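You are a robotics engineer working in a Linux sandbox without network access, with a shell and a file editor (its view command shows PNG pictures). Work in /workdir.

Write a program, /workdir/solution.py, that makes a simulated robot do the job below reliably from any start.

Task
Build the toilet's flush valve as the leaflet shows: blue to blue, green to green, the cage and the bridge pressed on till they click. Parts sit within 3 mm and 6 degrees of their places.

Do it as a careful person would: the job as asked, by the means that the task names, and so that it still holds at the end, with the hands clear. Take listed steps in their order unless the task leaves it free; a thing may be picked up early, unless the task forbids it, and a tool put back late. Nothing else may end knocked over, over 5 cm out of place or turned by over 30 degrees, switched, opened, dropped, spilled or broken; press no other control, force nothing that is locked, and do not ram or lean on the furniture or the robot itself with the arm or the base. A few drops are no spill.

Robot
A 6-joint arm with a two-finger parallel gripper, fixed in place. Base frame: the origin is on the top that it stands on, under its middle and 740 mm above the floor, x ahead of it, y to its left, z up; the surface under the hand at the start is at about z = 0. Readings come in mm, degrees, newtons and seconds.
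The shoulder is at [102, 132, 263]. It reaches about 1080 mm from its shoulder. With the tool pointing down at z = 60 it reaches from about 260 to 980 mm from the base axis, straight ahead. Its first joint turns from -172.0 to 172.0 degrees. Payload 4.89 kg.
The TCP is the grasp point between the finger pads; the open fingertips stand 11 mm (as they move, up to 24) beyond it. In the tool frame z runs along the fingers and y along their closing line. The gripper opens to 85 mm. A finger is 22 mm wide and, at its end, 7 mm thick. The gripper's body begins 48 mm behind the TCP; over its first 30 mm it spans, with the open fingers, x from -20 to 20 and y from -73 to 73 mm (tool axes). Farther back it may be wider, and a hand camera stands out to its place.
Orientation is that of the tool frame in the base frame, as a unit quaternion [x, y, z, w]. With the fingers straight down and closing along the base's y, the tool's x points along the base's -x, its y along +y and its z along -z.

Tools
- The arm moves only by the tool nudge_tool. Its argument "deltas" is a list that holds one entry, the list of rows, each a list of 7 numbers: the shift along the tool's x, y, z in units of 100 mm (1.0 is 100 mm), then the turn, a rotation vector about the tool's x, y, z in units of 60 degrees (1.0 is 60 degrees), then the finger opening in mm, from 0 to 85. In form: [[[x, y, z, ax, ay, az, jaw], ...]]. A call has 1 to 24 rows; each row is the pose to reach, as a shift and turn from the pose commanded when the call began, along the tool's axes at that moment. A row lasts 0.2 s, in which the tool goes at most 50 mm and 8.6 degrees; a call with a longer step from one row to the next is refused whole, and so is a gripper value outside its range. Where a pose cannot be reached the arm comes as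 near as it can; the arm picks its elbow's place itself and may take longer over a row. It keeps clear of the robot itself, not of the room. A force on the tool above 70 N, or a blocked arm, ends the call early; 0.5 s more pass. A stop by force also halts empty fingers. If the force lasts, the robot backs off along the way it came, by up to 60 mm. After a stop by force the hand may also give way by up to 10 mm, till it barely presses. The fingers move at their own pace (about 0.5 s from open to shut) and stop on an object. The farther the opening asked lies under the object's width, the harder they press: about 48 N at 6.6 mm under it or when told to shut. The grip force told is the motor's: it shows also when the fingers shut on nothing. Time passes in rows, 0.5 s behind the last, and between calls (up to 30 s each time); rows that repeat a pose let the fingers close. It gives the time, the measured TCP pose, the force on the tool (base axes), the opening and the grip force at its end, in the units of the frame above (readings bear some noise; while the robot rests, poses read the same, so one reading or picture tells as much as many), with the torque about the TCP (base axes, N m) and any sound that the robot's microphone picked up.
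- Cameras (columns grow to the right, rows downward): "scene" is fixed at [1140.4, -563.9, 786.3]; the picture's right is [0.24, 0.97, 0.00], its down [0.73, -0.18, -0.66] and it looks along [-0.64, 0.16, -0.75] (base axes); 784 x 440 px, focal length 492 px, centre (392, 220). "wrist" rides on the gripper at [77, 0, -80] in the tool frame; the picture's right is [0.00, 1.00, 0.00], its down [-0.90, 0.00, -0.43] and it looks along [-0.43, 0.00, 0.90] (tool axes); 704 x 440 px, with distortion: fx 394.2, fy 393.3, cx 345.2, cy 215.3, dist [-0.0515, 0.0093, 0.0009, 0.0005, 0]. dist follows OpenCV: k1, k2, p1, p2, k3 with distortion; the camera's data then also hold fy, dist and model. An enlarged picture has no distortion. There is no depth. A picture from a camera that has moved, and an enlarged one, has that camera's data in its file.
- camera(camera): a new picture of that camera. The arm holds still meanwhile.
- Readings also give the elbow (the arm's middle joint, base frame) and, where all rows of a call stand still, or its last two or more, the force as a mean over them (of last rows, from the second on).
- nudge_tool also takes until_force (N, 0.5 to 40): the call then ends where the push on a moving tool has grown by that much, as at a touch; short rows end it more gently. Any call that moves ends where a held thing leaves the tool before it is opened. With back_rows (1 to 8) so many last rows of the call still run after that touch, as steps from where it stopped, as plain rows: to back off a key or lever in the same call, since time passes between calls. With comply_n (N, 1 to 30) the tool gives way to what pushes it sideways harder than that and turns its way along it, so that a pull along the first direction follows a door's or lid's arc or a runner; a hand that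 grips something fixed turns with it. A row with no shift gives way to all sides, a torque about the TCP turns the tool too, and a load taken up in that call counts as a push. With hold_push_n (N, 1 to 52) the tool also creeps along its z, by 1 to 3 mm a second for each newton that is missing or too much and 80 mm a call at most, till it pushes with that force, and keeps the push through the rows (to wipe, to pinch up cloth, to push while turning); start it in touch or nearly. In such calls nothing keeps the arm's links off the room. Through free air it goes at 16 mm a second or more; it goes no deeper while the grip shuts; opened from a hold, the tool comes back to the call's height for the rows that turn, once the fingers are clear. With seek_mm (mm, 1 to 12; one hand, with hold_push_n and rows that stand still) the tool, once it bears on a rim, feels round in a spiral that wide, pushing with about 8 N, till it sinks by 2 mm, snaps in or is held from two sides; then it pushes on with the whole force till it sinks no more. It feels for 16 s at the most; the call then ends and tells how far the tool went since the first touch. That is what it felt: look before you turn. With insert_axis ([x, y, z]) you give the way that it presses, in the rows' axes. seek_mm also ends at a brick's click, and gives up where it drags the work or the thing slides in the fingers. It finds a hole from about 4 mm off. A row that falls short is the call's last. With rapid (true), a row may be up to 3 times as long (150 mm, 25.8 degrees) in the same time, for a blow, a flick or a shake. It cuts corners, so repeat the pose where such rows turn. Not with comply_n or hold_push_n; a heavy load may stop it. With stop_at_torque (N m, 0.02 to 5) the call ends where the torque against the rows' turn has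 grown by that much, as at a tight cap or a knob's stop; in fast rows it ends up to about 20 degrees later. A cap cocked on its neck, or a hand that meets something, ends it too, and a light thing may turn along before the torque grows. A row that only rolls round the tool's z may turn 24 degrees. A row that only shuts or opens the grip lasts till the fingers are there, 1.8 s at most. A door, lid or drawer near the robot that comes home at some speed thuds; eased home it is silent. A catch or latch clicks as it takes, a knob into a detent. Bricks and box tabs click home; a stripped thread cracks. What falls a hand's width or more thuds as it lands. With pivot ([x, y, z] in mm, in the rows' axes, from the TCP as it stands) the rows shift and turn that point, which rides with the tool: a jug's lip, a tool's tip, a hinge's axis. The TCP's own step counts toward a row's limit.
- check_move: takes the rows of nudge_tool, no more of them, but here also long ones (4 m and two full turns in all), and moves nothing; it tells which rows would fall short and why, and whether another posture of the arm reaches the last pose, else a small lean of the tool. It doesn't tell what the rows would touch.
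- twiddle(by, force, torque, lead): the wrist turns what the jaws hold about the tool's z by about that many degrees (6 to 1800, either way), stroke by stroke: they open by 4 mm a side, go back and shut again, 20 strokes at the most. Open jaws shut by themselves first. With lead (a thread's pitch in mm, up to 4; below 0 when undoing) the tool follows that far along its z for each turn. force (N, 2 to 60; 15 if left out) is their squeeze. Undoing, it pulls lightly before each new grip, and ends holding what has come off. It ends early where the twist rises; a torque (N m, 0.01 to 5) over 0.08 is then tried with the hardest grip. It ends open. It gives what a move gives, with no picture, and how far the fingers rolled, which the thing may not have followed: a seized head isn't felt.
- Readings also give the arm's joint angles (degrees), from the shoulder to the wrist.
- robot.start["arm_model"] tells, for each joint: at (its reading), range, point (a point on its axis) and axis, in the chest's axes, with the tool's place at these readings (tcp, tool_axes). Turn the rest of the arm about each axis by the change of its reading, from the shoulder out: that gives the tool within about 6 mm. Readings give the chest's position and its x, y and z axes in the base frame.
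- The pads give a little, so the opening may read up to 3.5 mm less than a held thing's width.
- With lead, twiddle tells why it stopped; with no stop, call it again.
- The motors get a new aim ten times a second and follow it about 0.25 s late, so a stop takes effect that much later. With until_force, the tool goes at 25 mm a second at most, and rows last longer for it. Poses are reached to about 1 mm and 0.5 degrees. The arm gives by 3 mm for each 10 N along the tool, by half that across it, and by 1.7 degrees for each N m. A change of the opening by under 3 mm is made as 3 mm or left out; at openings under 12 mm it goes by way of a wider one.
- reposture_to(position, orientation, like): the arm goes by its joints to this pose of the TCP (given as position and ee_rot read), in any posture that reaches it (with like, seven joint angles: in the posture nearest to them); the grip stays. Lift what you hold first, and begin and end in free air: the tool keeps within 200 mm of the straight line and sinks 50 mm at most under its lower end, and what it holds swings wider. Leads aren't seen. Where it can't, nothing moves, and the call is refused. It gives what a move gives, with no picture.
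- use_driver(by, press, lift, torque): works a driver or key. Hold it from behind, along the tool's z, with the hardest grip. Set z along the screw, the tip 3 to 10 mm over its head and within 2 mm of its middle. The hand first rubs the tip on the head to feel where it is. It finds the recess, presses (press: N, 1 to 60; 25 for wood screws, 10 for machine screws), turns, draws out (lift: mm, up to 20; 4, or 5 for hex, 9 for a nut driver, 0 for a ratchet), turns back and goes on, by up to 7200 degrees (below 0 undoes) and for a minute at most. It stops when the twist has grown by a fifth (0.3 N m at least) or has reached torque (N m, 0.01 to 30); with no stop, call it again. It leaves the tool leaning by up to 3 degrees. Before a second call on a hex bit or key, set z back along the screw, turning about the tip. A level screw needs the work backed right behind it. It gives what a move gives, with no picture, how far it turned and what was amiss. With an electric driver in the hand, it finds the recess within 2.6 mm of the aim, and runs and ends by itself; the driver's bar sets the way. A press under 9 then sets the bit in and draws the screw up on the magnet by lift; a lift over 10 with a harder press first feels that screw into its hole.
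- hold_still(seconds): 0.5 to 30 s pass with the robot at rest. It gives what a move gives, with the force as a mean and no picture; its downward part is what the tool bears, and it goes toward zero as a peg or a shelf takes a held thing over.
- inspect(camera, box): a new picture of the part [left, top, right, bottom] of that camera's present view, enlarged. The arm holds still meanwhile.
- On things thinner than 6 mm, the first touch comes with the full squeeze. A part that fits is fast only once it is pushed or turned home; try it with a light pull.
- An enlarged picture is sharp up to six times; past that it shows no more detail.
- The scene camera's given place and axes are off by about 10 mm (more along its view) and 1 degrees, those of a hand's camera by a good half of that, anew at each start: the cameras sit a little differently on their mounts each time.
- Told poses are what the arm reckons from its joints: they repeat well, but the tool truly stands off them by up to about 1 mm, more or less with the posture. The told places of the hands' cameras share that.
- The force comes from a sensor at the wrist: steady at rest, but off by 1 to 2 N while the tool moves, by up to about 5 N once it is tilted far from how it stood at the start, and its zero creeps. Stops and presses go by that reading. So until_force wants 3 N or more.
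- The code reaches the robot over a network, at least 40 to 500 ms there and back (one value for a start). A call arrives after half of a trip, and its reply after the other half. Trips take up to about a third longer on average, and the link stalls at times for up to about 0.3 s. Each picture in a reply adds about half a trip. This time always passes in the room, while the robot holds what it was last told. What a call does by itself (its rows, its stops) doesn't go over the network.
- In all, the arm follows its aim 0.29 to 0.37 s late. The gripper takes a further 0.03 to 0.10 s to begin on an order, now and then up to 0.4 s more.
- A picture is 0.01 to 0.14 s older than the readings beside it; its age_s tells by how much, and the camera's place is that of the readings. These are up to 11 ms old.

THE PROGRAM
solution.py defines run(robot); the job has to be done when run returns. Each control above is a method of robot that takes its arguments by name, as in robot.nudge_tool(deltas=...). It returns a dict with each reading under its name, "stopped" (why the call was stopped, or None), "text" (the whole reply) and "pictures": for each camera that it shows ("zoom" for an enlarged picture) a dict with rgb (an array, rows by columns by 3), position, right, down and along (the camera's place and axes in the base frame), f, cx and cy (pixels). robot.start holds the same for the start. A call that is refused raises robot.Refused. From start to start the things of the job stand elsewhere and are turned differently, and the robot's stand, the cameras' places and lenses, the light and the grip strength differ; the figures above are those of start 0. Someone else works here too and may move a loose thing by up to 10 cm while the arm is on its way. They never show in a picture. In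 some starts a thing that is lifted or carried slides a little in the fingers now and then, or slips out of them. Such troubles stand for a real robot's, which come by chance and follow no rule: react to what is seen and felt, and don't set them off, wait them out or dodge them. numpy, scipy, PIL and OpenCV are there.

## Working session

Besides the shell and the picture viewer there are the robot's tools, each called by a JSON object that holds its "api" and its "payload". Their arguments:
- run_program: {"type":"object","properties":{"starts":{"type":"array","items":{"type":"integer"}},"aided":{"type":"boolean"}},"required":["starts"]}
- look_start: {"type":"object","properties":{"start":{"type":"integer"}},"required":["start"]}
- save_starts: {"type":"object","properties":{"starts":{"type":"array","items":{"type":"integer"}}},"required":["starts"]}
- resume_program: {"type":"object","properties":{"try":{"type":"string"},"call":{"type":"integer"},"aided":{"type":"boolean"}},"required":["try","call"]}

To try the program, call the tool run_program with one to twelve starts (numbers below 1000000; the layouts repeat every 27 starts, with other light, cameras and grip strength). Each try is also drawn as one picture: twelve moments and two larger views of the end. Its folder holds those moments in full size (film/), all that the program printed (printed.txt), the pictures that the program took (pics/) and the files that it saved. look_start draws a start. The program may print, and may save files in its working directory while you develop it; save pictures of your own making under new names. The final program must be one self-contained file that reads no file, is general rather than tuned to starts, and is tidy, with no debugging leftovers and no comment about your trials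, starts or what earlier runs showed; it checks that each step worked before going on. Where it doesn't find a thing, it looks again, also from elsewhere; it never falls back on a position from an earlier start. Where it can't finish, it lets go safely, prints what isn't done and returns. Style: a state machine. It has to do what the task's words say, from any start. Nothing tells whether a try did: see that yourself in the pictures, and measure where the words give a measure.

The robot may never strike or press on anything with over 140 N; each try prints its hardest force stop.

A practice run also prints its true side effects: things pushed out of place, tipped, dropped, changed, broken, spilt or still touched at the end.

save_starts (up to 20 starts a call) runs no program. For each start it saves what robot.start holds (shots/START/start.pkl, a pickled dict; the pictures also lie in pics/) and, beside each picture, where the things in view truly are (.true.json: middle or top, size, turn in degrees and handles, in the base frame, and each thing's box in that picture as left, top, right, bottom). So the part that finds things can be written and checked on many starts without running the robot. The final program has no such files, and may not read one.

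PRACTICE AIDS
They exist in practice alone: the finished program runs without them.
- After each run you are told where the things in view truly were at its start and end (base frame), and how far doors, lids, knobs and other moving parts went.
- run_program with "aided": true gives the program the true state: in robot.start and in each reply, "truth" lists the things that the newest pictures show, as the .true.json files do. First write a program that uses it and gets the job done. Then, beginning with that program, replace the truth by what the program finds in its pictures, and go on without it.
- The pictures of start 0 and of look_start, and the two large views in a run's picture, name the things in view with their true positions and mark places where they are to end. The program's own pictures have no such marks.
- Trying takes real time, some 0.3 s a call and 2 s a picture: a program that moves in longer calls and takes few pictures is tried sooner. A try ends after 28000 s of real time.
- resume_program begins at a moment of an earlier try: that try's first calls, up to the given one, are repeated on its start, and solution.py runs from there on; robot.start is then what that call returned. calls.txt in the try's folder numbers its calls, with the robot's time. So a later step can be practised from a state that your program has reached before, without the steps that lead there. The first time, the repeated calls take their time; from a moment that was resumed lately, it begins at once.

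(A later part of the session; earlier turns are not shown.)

{"api": "run_program", "payload": {"starts": [0,1,2,3,4,6,8,10,11,13,16,18], "aided": true}}

```text
start 0: the program ran to its end; ended at 11 s after 11 calls; force stops 0; side effects: none; picture: runs/008_start0/film.png
truly, at the start (base frame, mm): flush valve base middle [568.0, -443.0, 63.0], turned 63.0 degrees; valve seal middle [708.0, -674.0, 9.0], turned 161.0 degrees; overflow tube middle [774.0, -630.0, 42.0], turned -66.0 degrees; blue float middle [431.0, -305.0, 18.0], turned -111.0 degrees; green float middle [375.0, -379.0, 18.0], turned 108.0 degrees; large flush button middle [277.0, -287.0, 22.0], turned -95.0 degrees; small flush button middle [293.0, -363.0, 22.0], turned 70.0 degrees; valve cage middle [601.0, -650.0, 47.0], turned 135.0 degrees; button bridge middle [321.0, -143.0, 29.0], turned -44.0 degrees; valve top tray middle [347.0, -311.0, 11.0], turned 135.0 degrees
truly, at the end (base frame, mm): flush valve base middle [568.0, -443.0, 63.0], turned 63.0 degrees; valve seal middle [708.0, -674.0, 9.0], turned 161.0 degrees; overflow tube middle [774.0, -630.0, 42.0], turned -66.0 degrees; blue float middle [431.0, -305.0, 18.0], turned -111.0 degrees; green float middle [375.0, -379.0, 18.0], turned 108.0 degrees; large flush button middle [277.0, -287.0, 22.0], turned -95.0 degrees; small flush button middle [293.0, -363.0, 22.0], turned 70.0 degrees; valve cage middle [601.0, -650.0, 47.0], turned 135.0 degrees; button bridge middle [321.0, -143.0, 29.0], turned -44.0 degrees; valve top tray middle [347.0, -311.0, 11.0], turned 135.0 degrees; flush valve leaflet middle [393.0, -714.0, 133.0], turned 133.0 degrees

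start 1: the program ran to its end; ended at 12 s after 11 calls; force stops 0; side effects: none; picture: runs/008_start1/film.png
truly, at the start (base frame, mm): flush valve base middle [145.0, -541.0, 63.0], turned -91.0 degrees; valve seal middle [171.0, -359.0, 9.0], turned -90.0 degrees; overflow tube middle [222.0, -257.0, 42.0], turned -151.0 degrees; blue float middle [150.0, -825.0, 18.0], turned -90.0 degrees; green float middle [201.0, -737.0, 18.0], turned -133.0 degrees; large flush button middle [220.0, -845.0, 26.0], turned -90.0 degrees; small flush button middle [297.0, -834.0, 22.0], turned -8.0 degrees; valve cage middle [296.0, -333.0, 33.0], turned 37.0 degrees; button bridge middle [296.0, -697.0, 31.0], turned -100.0 degrees; flush valve leaflet middle [477.0, -485.0, 133.0], turned -90.0 degrees; valve body tray middle [221.0, -314.0, 9.0], turned -90.0 degrees; valve top tray middle [225.0, -785.0, 11.0], turned -90.0 degrees
truly, at the end (base frame, mm): flush valve base middle [145.0, -541.0, 63.0], turned -91.0 degrees; valve seal middle [171.0, -359.0, 9.0], turned -90.0 degrees; overflow tube middle [222.0, -257.0, 42.0], turned -151.0 degrees; blue float middle [150.0, -825.0, 18.0], turned -90.0 degrees; green float middle [201.0, -737.0, 18.0], turned -133.0 degrees; large flush button middle [220.0, -845.0, 26.0], turned -90.0 degrees; small flush button middle [297.0, -834.0, 22.0], turned -8.0 degrees; valve cage middle [296.0, -333.0, 33.0], turned 37.0 degrees; button bridge middle [296.0, -697.0, 31.0], turned -100.0 degrees; valve body tray middle [221.0, -314.0, 9.0], turned -90.0 degrees; flush valve leaflet middle [477.0, -485.0, 133.0], turned -90.0 degrees; thread tape reel middle [362.0, 7.0, 23.0], turned -90.0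 degrees; thread tape reel middle [360.0, 10.0, 8.0], turned -90.0 degrees

start 2: the program ran to its end; ended at 10 s after 11 calls; force stops 0; side effects: none; picture: runs/008_start2/film.png
truly, at the start (base frame, mm): flush valve base middle [258.0, -501.0, 63.0], turned -132.0 degrees; valve seal middle [262.0, -236.0, 9.0], turned -107.0 degrees; overflow tube middle [366.0, -201.0, 43.0], turned -107.0 degrees; blue float middle [332.0, -706.0, 18.0], turned -98.0 degrees; green float middle [269.0, -706.0, 18.0], turned -45.0 degrees; large flush button middle [261.0, -793.0, 22.0], turned -55.0 degrees; small flush button middle [381.0, -677.0, 22.0], turned 3.0 degrees; valve cage middle [330.0, -271.0, 33.0], turned 123.0 degrees; button bridge middle [450.0, -827.0, 32.0], turned 84.0 degrees; valve body tray middle [286.0, -225.0, 9.0], turned -107.0 degrees; valve top tray middle [325.0, -735.0, 11.0], turned -90.0 degrees
truly, at the end (base frame, mm): flush valve base middle [258.0, -501.0, 63.0], turned -132.0 degrees; valve seal middle [262.0, -236.0, 9.0], turned -107.0 degrees; overflow tube middle [366.0, -201.0, 43.0], turned -107.0 degrees; blue float middle [332.0, -706.0, 18.0], turned -98.0 degrees; green float middle [269.0, -706.0, 18.0], turned -45.0 degrees; large flush button middle [261.0, -793.0, 22.0], turned -55.0 degrees; small flush button middle [381.0, -677.0, 22.0], turned 3.0 degrees; valve cage middle [330.0, -271.0, 33.0], turned 123.0 degrees; button bridge middle [450.0, -827.0, 32.0], turned 84.0 degrees; valve body tray middle [286.0, -225.0, 9.0], turned -107.0 degrees; thread tape reel middle [462.0, 57.0, 23.0], turned -90.0 degrees; thread tape reel middle [460.0, 60.0, 8.0], turned -90.0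 degrees; flush valve leaflet middle [570.0, -500.0, 133.0], turned -90.0 degrees

start 3: the program ran to its end; ended at 9 s after 11 calls; force stops 0; side effects: none; picture: runs/008_start3/film.png
truly, at the start (base frame, mm): flush valve base middle [265.0, -543.0, 63.0], turned -75.0 degrees; valve seal middle [271.0, -305.0, 9.0], turned -15.0 degrees; overflow tube middle [354.0, -271.0, 42.0], turned 15.0 degrees; blue float middle [313.0, -757.0, 18.0], turned 28.0 degrees; green float middle [250.0, -745.0, 18.0], turned -90.0 degrees; large flush button middle [368.0, -845.0, 22.0], turned 5.0 degrees; small flush button middle [381.0, -773.0, 22.0], turned -58.0 degrees; valve cage middle [373.0, -334.0, 47.0], turned -81.0 degrees; button bridge middle [261.0, -934.0, 18.0], turned -8.0 degrees; valve body tray middle [306.0, -293.0, 9.0], turned -81.0 degrees; thread tape reel middle [462.0, 7.0, 23.0], turned -90.0 degrees; thread tape reel middle [460.0, 10.0, 8.0], turned -90.0 degrees; flush valve leaflet middle [570.0, -550.0, 133.0], turned -90.0 degrees
truly, at the end (base frame, mm): flush valve base middle [265.0, -543.0, 63.0], turned -75.0 degrees; valve seal middle [271.0, -305.0, 9.0], turned -15.0 degrees; overflow tube middle [354.0, -271.0, 42.0], turned 15.0 degrees; blue float middle [313.0, -757.0, 18.0], turned 28.0 degrees; green float middle [250.0, -745.0, 18.0], turned -90.0 degrees; large flush button middle [368.0, -845.0, 22.0], turned 5.0 degrees; small flush button middle [381.0, -773.0, 22.0], turned -58.0 degrees; valve cage middle [373.0, -334.0, 47.0], turned -81.0 degrees; button bridge middle [261.0, -934.0, 18.0], turned -8.0 degrees; valve body tray middle [306.0, -293.0, 9.0], turned -81.0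 degrees; flush valve leaflet middle [570.0, -550.0, 133.0], turned -90.0 degrees; thread tape reel middle [462.0, 7.0, 23.0], turned -90.0 degrees; thread tape reel middle [460.0, 10.0, 8.0], turned -90.0 degrees

start 4: the program ran to its end; ended at 13 s after 11 calls; force stops 0; side effects: none; picture: runs/008_start4/film.png
truly, at the start (base frame, mm): flush valve base middle [532.0, -438.0, 63.0], turned -122.0 degrees; valve seal middle [736.0, -682.0, 9.0], turned 54.0 degrees; overflow tube middle [760.0, -612.0, 42.0], turned -41.0 degrees; blue float middle [371.0, -230.0, 18.0], turned 135.0 degrees; green float middle [407.0, -317.0, 18.0], turned 72.0 degrees; large flush button middle [245.0, -321.0, 22.0], turned 60.0 degrees; small flush button middle [341.0, -339.0, 22.0], turned -110.0 degrees; valve cage middle [640.0, -614.0, 33.0], turned 8.0 degrees; button bridge middle [323.0, -432.0, 31.0], turned -42.0 degrees
truly, at the end (base frame, mm): flush valve base middle [532.0, -438.0, 63.0], turned -122.0 degrees; valve seal middle [736.0, -682.0, 9.0], turned 54.0 degrees; overflow tube middle [760.0, -612.0, 42.0], turned -41.0 degrees; blue float middle [371.0, -230.0, 18.0], turned 135.0 degrees; green float middle [407.0, -317.0, 18.0], turned 72.0 degrees; large flush button middle [245.0, -321.0, 22.0], turned 60.0 degrees; small flush button middle [341.0, -339.0, 22.0], turned -110.0 degrees; valve cage middle [640.0, -614.0, 33.0], turned 8.0 degrees; button bridge middle [323.0, -432.0, 31.0], turned -42.0 degrees; valve top tray middle [347.0, -311.0, 11.0], turned 135.0 degrees; flush valve leaflet middle [340.0, -650.0, 133.0], turned 135.0 degrees

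start 6: the program ran to its end; ended at 13 s after 11 calls; force stops 0; side effects: none; picture: runs/008_start6/film.png
truly, at the start (base frame, mm): flush valve base middle [261.0, -555.0, 63.0], turned -94.0 degrees; valve seal middle [246.0, -328.0, 9.0], turned 137.0 degrees; overflow tube middle [398.0, -360.0, 42.0], turned 39.0 degrees; blue float middle [250.0, -825.0, 18.0], turned -90.0 degrees; green float middle [250.0, -745.0, 18.0], turned -90.0 degrees; large flush button middle [355.0, -839.0, 22.0], turned -18.0 degrees; small flush button middle [325.0, -738.0, 22.0], turned -150.0 degrees; valve cage middle [252.0, -247.0, 33.0], turned 24.0 degrees; button bridge middle [320.0, -943.0, 19.0], turned 3.0 degrees; valve body tray middle [325.0, -315.0, 9.0], turned -90.0 degrees; flush valve leaflet middle [584.0, -561.0, 133.0], turned -90.0 degrees; thread tape reel middle [462.0, 7.0, 23.0], turned -90.0 degrees; thread tape reel middle [460.0, 10.0, 8.0], turned -90.0 degrees
truly, at the end (base frame, mm): flush valve base middle [261.0, -555.0, 63.0], turned -94.0 degrees; valve seal middle [246.0, -328.0, 9.0], turned 137.0 degrees; overflow tube middle [398.0, -360.0, 42.0], turned 39.0 degrees; blue float middle [250.0, -825.0, 18.0], turned -90.0 degrees; green float middle [250.0, -745.0, 18.0], turned -90.0 degrees; large flush button middle [355.0, -839.0, 22.0], turned -18.0 degrees; small flush button middle [325.0, -738.0, 22.0], turned -150.0 degrees; valve cage middle [252.0, -247.0, 33.0], turned 24.0 degrees; button bridge middle [320.0, -943.0, 19.0], turned 3.0 degrees; valve body tray middle [325.0, -315.0, 9.0], turned -90.0 degrees; flush valve leaflet middle [584.0, -561.0, 133.0], turned -90.0 degrees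; thread tape reel middle [462.0, 7.0, 23.0], turned -90.0 degrees; thread tape reel middle [460.0, 10.0, 8.0], turned -90.0 degrees

start 8: the program ran to its end; ended at 14 s after 11 calls; force stops 0; side effects: none; picture: runs/008_start8/film.png
truly, at the start (base frame, mm): flush valve base middle [699.0, 87.0, 63.0], turned -175.0 degrees; valve seal middle [931.0, 86.0, 9.0], turned -175.0 degrees; overflow tube middle [974.0, -10.0, 42.0], turned -166.0 degrees; blue float middle [425.0, 100.0, 18.0], turned -180.0 degrees; green float middle [505.0, 100.0, 18.0], turned -180.0 degrees; large flush button middle [530.0, 47.0, 22.0], turned 97.0 degrees; small flush button middle [500.0, 7.0, 22.0], turned 7.0 degrees; valve cage middle [885.0, -35.0, 47.0], turned 180.0 degrees; button bridge middle [530.0, -73.0, 31.0], turned 3.0 degrees; flush valve leaflet middle [697.0, -236.0, 133.0], turned -180.0 degrees; valve top tray middle [465.0, 25.0, 11.0], turned -180.0 degrees; tap grease tub middle [140.0, -130.0, 20.0], turned 160.0 degrees; pillowcase middle [362.0, -571.0, 140.0], its own corners [[136.0, -716.0, 141.0], [558.0, -713.0, 140.0], [578.0, -440.0, 140.0], [155.0, -444.0, 140.0]], 100% lying open
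truly, at the end (base frame, mm): flush valve base middle [699.0, 87.0, 63.0], turned -175.0 degrees; valve seal middle [931.0, 86.0, 9.0], turned -175.0 degrees; overflow tube middle [974.0, -10.0, 42.0], turned -166.0 degrees; blue float middle [425.0, 100.0, 18.0], turned -180.0 degrees; green float middle [505.0, 100.0, 18.0], turned -180.0 degrees; large flush button middle [530.0, 47.0, 22.0], turned 97.0 degrees; small flush button middle [500.0, 7.0, 22.0], turned 7.0 degrees; valve cage middle [885.0, -35.0, 47.0], turned 180.0 degrees; button bridge middle [530.0, -73.0, 31.0], turned 3.0 degrees; valve top tray middle [465.0, 25.0, 11.0], turned -180.0 degrees; flush valve leaflet middle [697.0, -236.0, 133.0], turned -180.0 degrees

start 10: the program ran to its end; ended at 12 s after 11 calls; force stops 0; side effects: none; picture: runs/008_start10/film.png
truly, at the start (base frame, mm): flush valve base middle [228.0, -453.0, 63.0], turned 14.0 degrees; valve seal middle [213.0, -220.0, 9.0], turned -8.0 degrees; overflow tube middle [333.0, -195.0, 43.0], turned -101.0 degrees; blue float middle [200.0, -725.0, 18.0], turned -90.0 degrees; green float middle [202.0, -668.0, 18.0], turned 14.0 degrees; large flush button middle [326.0, -654.0, 22.0], turned -96.0 degrees; small flush button middle [341.0, -698.0, 22.0], turned 22.0 degrees; valve cage middle [316.0, -267.0, 33.0], turned 84.0 degrees; button bridge middle [405.0, -773.0, 32.0], turned 155.0 degrees
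truly, at the end (base frame, mm): flush valve base middle [228.0, -453.0, 63.0], turned 14.0 degrees; valve seal middle [213.0, -220.0, 9.0], turned -8.0 degrees; overflow tube middle [333.0, -195.0, 43.0], turned -101.0 degrees; blue float middle [200.0, -725.0, 18.0], turned -90.0 degrees; green float middle [202.0, -668.0, 18.0], turned 14.0 degrees; large flush button middle [326.0, -654.0, 22.0], turned -96.0 degrees; small flush button middle [341.0, -698.0, 22.0], turned 22.0 degrees; valve cage middle [316.0, -267.0, 33.0], turned 84.0 degrees; button bridge middle [405.0, -773.0, 32.0], turned 155.0 degrees; flush valve leaflet middle [527.0, -358.0, 133.0], turned -90.0 degrees; valve body tray middle [256.0, -226.0, 9.0], turned -101.0 degrees; thread tape reel middle [412.0, 107.0, 23.0], turned -90.0 degrees; thread tape reel middle [410.0, 110.0, 8.0], turned -90.0 degrees

start 11: the program ran to its end; ended at 11 s after 11 calls; force stops 0; side effects: none; picture: runs/008_start11/film.png
truly, at the start (base frame, mm): flush valve base middle [268.0, -539.0, 63.0], turned 15.0 degrees; valve seal middle [219.0, -270.0, 9.0], turned -35.0 degrees; overflow tube middle [311.0, -273.0, 43.0], turned -106.0 degrees; blue float middle [288.0, -717.0, 18.0], turned -83.0 degrees; green float middle [197.0, -717.0, 18.0], turned 170.0 degrees; large flush button middle [334.0, -813.0, 22.0], turned -71.0 degrees; small flush button middle [339.0, -767.0, 22.0], turned 51.0 degrees; valve cage middle [285.0, -381.0, 33.0], turned -27.0 degrees; button bridge middle [287.0, -938.0, 24.0], turned 165.0 degrees
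truly, at the end (base frame, mm): flush valve base middle [268.0, -539.0, 63.0], turned 15.0 degrees; valve seal middle [219.0, -270.0, 9.0], turned -35.0 degrees; overflow tube middle [311.0, -273.0, 43.0], turned -106.0 degrees; blue float middle [288.0, -717.0, 18.0], turned -83.0 degrees; green float middle [197.0, -717.0, 18.0], turned 170.0 degrees; large flush button middle [334.0, -813.0, 22.0], turned -71.0 degrees; small flush button middle [339.0, -767.0, 22.0], turned 51.0 degrees; valve cage middle [285.0, -381.0, 33.0], turned -27.0 degrees; button bridge middle [287.0, -938.0, 24.0], turned 165.0 degrees; valve body tray middle [231.0, -297.0, 9.0], turned -106.0 degrees; flush valve leaflet middle [532.0, -519.0, 133.0], turned -91.0 degrees; thread tape reel middle [412.0, 7.0, 23.0], turned -90.0 degrees; thread tape reel middle [410.0, 10.0, 8.0], turned -90.0 degrees

start 13: the program ran to its end; ended at 11 s after 11 calls; force stops 0; side effects: none; picture: runs/008_start13/film.png
truly, at the start (base frame, mm): flush valve base middle [427.0, -353.0, 63.0], turned 85.0 degrees; valve seal middle [249.0, -306.0, 9.0], turned -82.0 degrees; overflow tube middle [147.0, -337.0, 42.0], turned 136.0 degrees; blue float middle [725.0, -350.0, 18.0], turned 0.0 degrees; green float middle [645.0, -350.0, 18.0], turned 0.0 degrees; large flush button middle [750.0, -194.0, 22.0], turned 163.0 degrees; small flush button middle [642.0, -288.0, 22.0], turned -129.0 degrees; valve cage middle [222.0, -240.0, 47.0], turned 9.0 degrees; button bridge middle [838.0, -213.0, 18.0], turned -82.0 degrees; flush valve leaflet middle [450.0, -30.0, 133.0], turned 0.0 degrees; valve top tray middle [685.0, -275.0, 11.0], turned 0.0 degrees
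truly, at the end (base frame, mm): flush valve base middle [427.0, -353.0, 63.0], turned 85.0 degrees; valve seal middle [249.0, -306.0, 9.0], turned -82.0 degrees; overflow tube middle [147.0, -337.0, 42.0], turned 136.0 degrees; blue float middle [725.0, -350.0, 18.0], turned 0.0 degrees; green float middle [645.0, -350.0, 18.0], turned 0.0 degrees; large flush button middle [750.0, -194.0, 22.0], turned 163.0 degrees; small flush button middle [642.0, -288.0, 22.0], turned -129.0 degrees; valve cage middle [222.0, -240.0, 47.0], turned 9.0 degrees; button bridge middle [838.0, -213.0, 18.0], turned -82.0 degrees; valve body tray middle [182.0, -307.0, 9.0], turned 9.0 degrees; flush valve leaflet middle [470.0, -46.0, 133.0], turned 2.0 degrees

start 16: the program ran to its end; ended at 16 s after 11 calls; force stops 0; side effects: none; picture: runs/008_start16/film.png
truly, at the start (base frame, mm): flush valve base middle [235.0, -500.0, 63.0], turned -90.0 degrees; valve seal middle [217.0, -265.0, 9.0], turned 81.0 degrees; overflow tube middle [295.0, -198.0, 42.0], turned 145.0 degrees; blue float middle [200.0, -775.0, 18.0], turned -90.0 degrees; green float middle [209.0, -722.0, 18.0], turned 179.0 degrees; large flush button middle [294.0, -675.0, 22.0], turned 121.0 degrees; small flush button middle [305.0, -759.0, 22.0], turned -124.0 degrees; valve cage middle [355.0, -333.0, 33.0], turned -179.0 degrees; button bridge middle [96.0, -616.0, 19.0], turned -90.0 degrees
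truly, at the end (base frame, mm): flush valve base middle [235.0, -500.0, 63.0], turned -90.0 degrees; valve seal middle [217.0, -265.0, 9.0], turned 81.0 degrees; overflow tube middle [295.0, -198.0, 42.0], turned 145.0 degrees; blue float middle [200.0, -775.0, 18.0], turned -90.0 degrees; green float middle [209.0, -722.0, 18.0], turned 179.0 degrees; large flush button middle [294.0, -675.0, 22.0], turned 121.0 degrees; small flush button middle [305.0, -759.0, 22.0], turned -124.0 degrees; valve cage middle [355.0, -333.0, 33.0], turned -179.0 degrees; button bridge middle [96.0, -616.0, 19.0], turned -90.0 degrees; valve body tray middle [275.0, -265.0, 9.0], turned -90.0 degrees; flush valve leaflet middle [533.0, -481.0, 133.0], turned -90.0 degrees; thread tape reel middle [412.0, 57.0, 23.0], turned -90.0 degrees; thread tape reel middle [410.0, 60.0, 8.0], turned -90.0 degrees

start 18: the program ran to its end; ended at 10 s after 11 calls; force stops 0; side effects: none; picture: runs/008_start18/film.png
truly, at the start (base frame, mm): flush valve base middle [236.0, -545.0, 63.0], turned -92.0 degrees; valve seal middle [278.0, -267.0, 9.0], turned 88.0 degrees; overflow tube middle [387.0, -266.0, 42.0], turned -63.0 degrees; blue float middle [250.0, -825.0, 18.0], turned -90.0 degrees; green float middle [250.0, -745.0, 18.0], turned -90.0 degrees; large flush button middle [392.0, -847.0, 22.0], turned 80.0 degrees; small flush button middle [292.0, -717.0, 22.0], turned 178.0 degrees; valve cage middle [277.0, -197.0, 32.0], turned 170.0 degrees; button bridge middle [414.0, -641.0, 28.0], turned 80.0 degrees; valve body tray middle [308.0, -263.0, 9.0], turned -98.0 degrees; flush valve leaflet middle [575.0, -564.0, 133.0], turned -90.0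 degrees; thread tape reel middle [462.0, 7.0, 23.0], turned -90.0 degrees; thread tape reel middle [460.0, 10.0, 8.0], turned -90.0 degrees
truly, at the end (base frame, mm): flush valve base middle [236.0, -545.0, 63.0], turned -92.0 degrees; valve seal middle [278.0, -267.0, 9.0], turned 88.0 degrees; overflow tube middle [387.0, -266.0, 42.0], turned -63.0 degrees; blue float middle [250.0, -825.0, 18.0], turned -90.0 degrees; green float middle [250.0, -745.0, 18.0], turned -90.0 degrees; large flush button middle [392.0, -847.0, 22.0], turned 80.0 degrees; small flush button middle [292.0, -717.0, 22.0], turned 178.0 degrees; valve cage middle [277.0, -197.0, 32.0], turned 170.0 degrees; button bridge middle [414.0, -641.0, 28.0], turned 80.0 degrees; valve body tray middle [308.0, -263.0, 9.0], turned -98.0 degrees; thread tape reel middle [462.0, 7.0, 23.0], turned -90.0 degrees; thread tape reel middle [460.0, 10.0, 8.0], turned -90.0 degrees
```

```bash
cd /workdir; ls runs
```

```text
002_start0
003_start0
004_start1
004_start13
004_start16
004_start6
005_start16
006_start8
008_start0
008_start1
008_start10
008_start11
008_start13
008_start16
008_start18
008_start2
008_start3
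008_start4
008_start6
008_start8
```

```bash
cd /workdir && ls . dev runs && cat dev/geo.py && cat dev/kin.py
```

```text
.:
dev
pics
runs
shots
solution.py
start0
tmp

dev:
collect.py
fit_base.py
fit_base2.py
fit_parts.py
fitdim.py
geo.py
kin.py
kin0.py
mont.py
x0.py

runs:
002_start0
003_start0
004_start1
004_start13
004_start16
004_start6
005_start16
006_start8
008_start0
008_start1
008_start10
008_start11
008_start13
008_start16
008_start18
008_start2
008_start3
008_start4
008_start6
008_start8
import numpy as np, cv2
from scipy.spatial.transform import Rotation

X, Y, Z = np.eye(3)


def unit(v):
    v = np.asarray(v, float)
    return v / (np.linalg.norm(v, axis=-1, keepdims=True) + 1e-12)


def frame(shift=(0, 0, 0), turn=(0, 0, 0)):
    """Pose from a shift in mm and a rotation vector in degrees."""
    pose = np.eye(4)
    pose[:3, :3] = cv2.Rodrigues(np.radians(np.asarray(turn, float)))[0]
    pose[:3, 3] = shift
    return pose


def inverse(pose):
    back = np.eye(4)
    back[:3, :3] = pose[:3, :3].T
    back[:3, 3] = -pose[:3, 3] @ pose[:3, :3]
    return back


def carry(pose, points):
    return np.asarray(points) @ pose[:3, :3].T + pose[:3, 3]


class Shape:
    """A body made of turned pieces (axis along z), boxes and marks drawn on them."""

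    def __init__(self):
        self.bands, self.boxes, self.curves = [], [], []

    def ring(self, x, y, z, r):
        a = np.linspace(0, 2 * np.pi, 40, endpoint=False)
        c, s = np.cos(a), np.sin(a)
        self.curves.append((np.c_[x + r * c, y + r * s, z + 0 * a], np.c_[-s, c, 0 * a]))
        return self

    def line(self, a, b, n=12):
        a, b = np.array(a, float), np.array(b, float)
        t = (np.arange(n)[:, None] + 0.5) / n
        self.curves.append((a + t * (b - a), np.tile(unit(b - a), (n, 1))))
        return self

    def turned(self, colour, profile, x=0.0, y=0.0):
        for (r0, z0), (r1, z1) in zip(profile, profile[1:]):
            self.bands.append((x, y, r0, z0, r1, z1, colour))
        for r, z in dict.fromkeys(profile):
            if r > 0:
                self.ring(x, y, z, r)
        return self

    def box(self, colour, low, high, edges=True):
        low, high = np.array(low, float), np.array(high, float)
        self.boxes.append((low, high, colour))
        if edges:
            for k in range(3):
                for pick in ((0, 0), (0, 1), (1, 0), (1, 1)):
                    a = np.where(np.insert(pick, k, 0), high, low)
                    b = np.where(np.insert(pick, k, 1), high, low)
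                    self.line(a, b)
        return self

    def outline(self, eye):
        points, tangents = map(list, zip(*self.curves))
        t = (np.arange(8) + 0.5) / 8
        for x, y, r0, z0, r1, z1, _ in self.bands:
            if r0 == r1:
                toward = np.arctan2(eye[1] - y, eye[0] - x)
                half = np.arccos(min(1.0, r0 / (np.hypot(eye[0] - x, eye[1] - y) + 1e-9)))
                for a in (toward - half, toward + half):
                    points.append(np.c_[x + r0 * np.cos(a) + 0 * t, y + r0 * np.sin(a) + 0 * t, z0 + t * (z1 - z0)])
                    tangents.append(np.tile(Z, (8, 1)))
        return np.vstack(points), np.vstack(tangents)

    def cast(self, eye, rays):
        depth, seen = np.full(len(rays), np.inf), np.full(len(rays), -1)

        def keep(t, ok, colour):
            ok = ok & (t > 0) & (t < depth)
            depth[ok], seen[ok] = t[ok], colour

        dx, dy, dz = (rays + 1e-12).T
        for x, y, r0, z0, r1, z1, colour in self.bands:
            ex, ey, ez = eye[0] - x, eye[1] - y, eye[2] - z0
            if z0 == z1:
                t = -ez / dz
                r = np.hypot(ex + t * dx, ey + t * dy)
                keep(t, (r - r0) * (r - r1) <= 0, colour)
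                continue
            k = (r1 - r0) / (z1 - z0)
            a = dx * dx + dy * dy - (k * dz) ** 2
            b = ex * dx + ey * dy - (r0 + k * ez) * k * dz
            root = b * b - a * (ex * ex + ey * ey - (r0 + k * ez) ** 2)
            for sign in (-1, 1):
                t = (-b + sign * np.sqrt(np.abs(root))) / a
                z = ez + t * dz
                keep(t, (root > 0) & (z * (z - z1 + z0) <= 0), colour)
        for low, high, colour in self.boxes:
            a, b = (low - eye) / (rays + 1e-12), (high - eye) / (rays + 1e-12)
            t = np.minimum(a, b).max(1)
            keep(t, t <= np.maximum(a, b).min(1), colour)
        return depth, seen


class View:
    def __init__(self, picture):
        self.rgb = picture["rgb"]
        self.told = np.eye(4)
        self.told[:3] = np.column_stack([picture[k] for k in ("right", "down", "along", "position")])
        self.told[:3, :3] = Rotation.from_matrix(self.told[:3, :3]).as_matrix()
        self.f = picture["f"]
        self.centre = np.array([picture["cx"], picture["cy"]]) - 0.5
        self.size = np.array(self.rgb.shape[1::-1])
        self.tone = cv2.GaussianBlur(np.log(self.rgb.astype(np.float32) + 25), (0, 0), 0.8)

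    def project(self, points):
        return points[..., :2] / np.maximum(points[..., 2:], 1) * self.f + self.centre


def sample(image, pixels):
    pixels = pixels.astype(np.float32)
    return cv2.remap(image, pixels[..., 0], pixels[..., 1], cv2.INTER_LINEAR, borderMode=cv2.BORDER_REPLICATE)


def visible(view, shape, pose):
    eye = inverse(pose)[:3, 3]
    points, tangents = shape.outline(eye)
    span = np.linalg.norm(points - eye, axis=1)
    pixels = view.project(carry(pose, points))
    along = view.project(carry(pose, points + 0.1 * tangents)) - pixels
    normals = unit(np.c_[-along[:, 1], along[:, 0]])
    rays = unit(points - eye)
    side = unit(np.cross(rays, tangents))
    d = [shape.cast(eye, unit(points + s * side - eye))[0] for s in (-0.15, 0.15)]
    ok = (np.maximum(*d) > span - 0.6) & (np.minimum(*d) > span - 4)& ((pixels > 3) & (pixels < view.size - 4)).all(1)
    ok &= np.linalg.norm(along, axis=1) > 0.02 * view.f / span
    return points, pixels, normals, span, ok


def edges(view, pixels, normals, sigma):
    """Offset (px) and weight of the picture's edge near each point."""
    reach = max(3.0, 3 * sigma)
    t = np.linspace(-reach, reach, int(2 * reach / max(0.5, reach / 20)) + 1)
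    step = t[1] - t[0]
    line = pixels[:, None] + t[None, :, None] * normals[:, None]
    h = max(1.0, step) * normals[:, None]
    g = np.linalg.norm(sample(view.tone, line + h) - sample(view.tone, line - h), axis=2)
    peak = (g[:, 1:-1] >= g[:, :-2]) & (g[:, 1:-1] > g[:, 2:])
    bend = np.minimum(g[:, :-2] - 2 * g[:, 1:-1] + g[:, 2:], -1e-6)
    at = t[1:-1] + step * np.clip(0.5 * (g[:, :-2] - g[:, 2:]) / bend, -1, 1)
    w = peak * np.clip(g[:, 1:-1] - 0.04, 0, 0.4) * np.exp(-0.5 * (at / sigma) ** 2)
    total = w.sum(1)
    return (w * at).sum(1) / (total + 1e-9), total / (total + 0.05)
def joints_of(pose):
    z = pose[:3, 2]
    wrist = pose[:3, 3] - 242 * z - (60, 0, 263)
    r = np.hypot(*wrist[:2])
    if r < 150:
        return None
    pan = np.arctan2(wrist[1], wrist[0]) - np.arcsin(134 / r)
    out, side = np.array([np.cos(pan), np.sin(pan), 0]), np.array([-np.sin(pan), np.cos(pan), 0])
    link = unit(np.cross(z, side))
    a, h = (wrist - 100 * link) @ out, (wrist - 100 * link)[2]
    c = (a * a + h * h - 425 ** 2 - 392 ** 2) / (2 * 425 * 392)
    if abs(c) > 1:
        return None
    elbow = np.arccos(c)
    lift = np.arctan2(a, h) - np.arctan2(392 * np.sin(elbow), 425 + 392 * c)
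    pitch = lift + elbow + np.arctan2(link[2], link @ out)
    return np.degrees([pan, lift, elbow, pitch, np.arccos(z @ side), np.arctan2(pose[:3, 1] @ link, -pose[:3, 0] @ link)])


def pose_of(joints):
    pan, lift, elbow, pitch, bend, roll = np.radians(joints)
    out, side = np.array([np.cos(pan), np.sin(pan), 0]), np.array([-np.sin(pan), np.cos(pan), 0])
    bent = lift + elbow
    link = np.cos(pitch - bent) * out + np.sin(pitch - bent) * Z
    z = np.cos(bend) * side + np.sin(bend) * np.cross(side, link)
    x = -np.cos(roll) * link - np.sin(roll) * np.cross(z, link)
    wrist = ((60, 0, 263) + 134 * side + 100 * link
             + (425 * np.sin(lift) + 392 * np.sin(bent)) * out + (425 * np.cos(lift) + 392 * np.cos(bent)) * Z)
    pose = np.eye(4)
    pose[:3] = np.column_stack([x, np.cross(z, x), z, wrist + 242 * z])
    return pose
```

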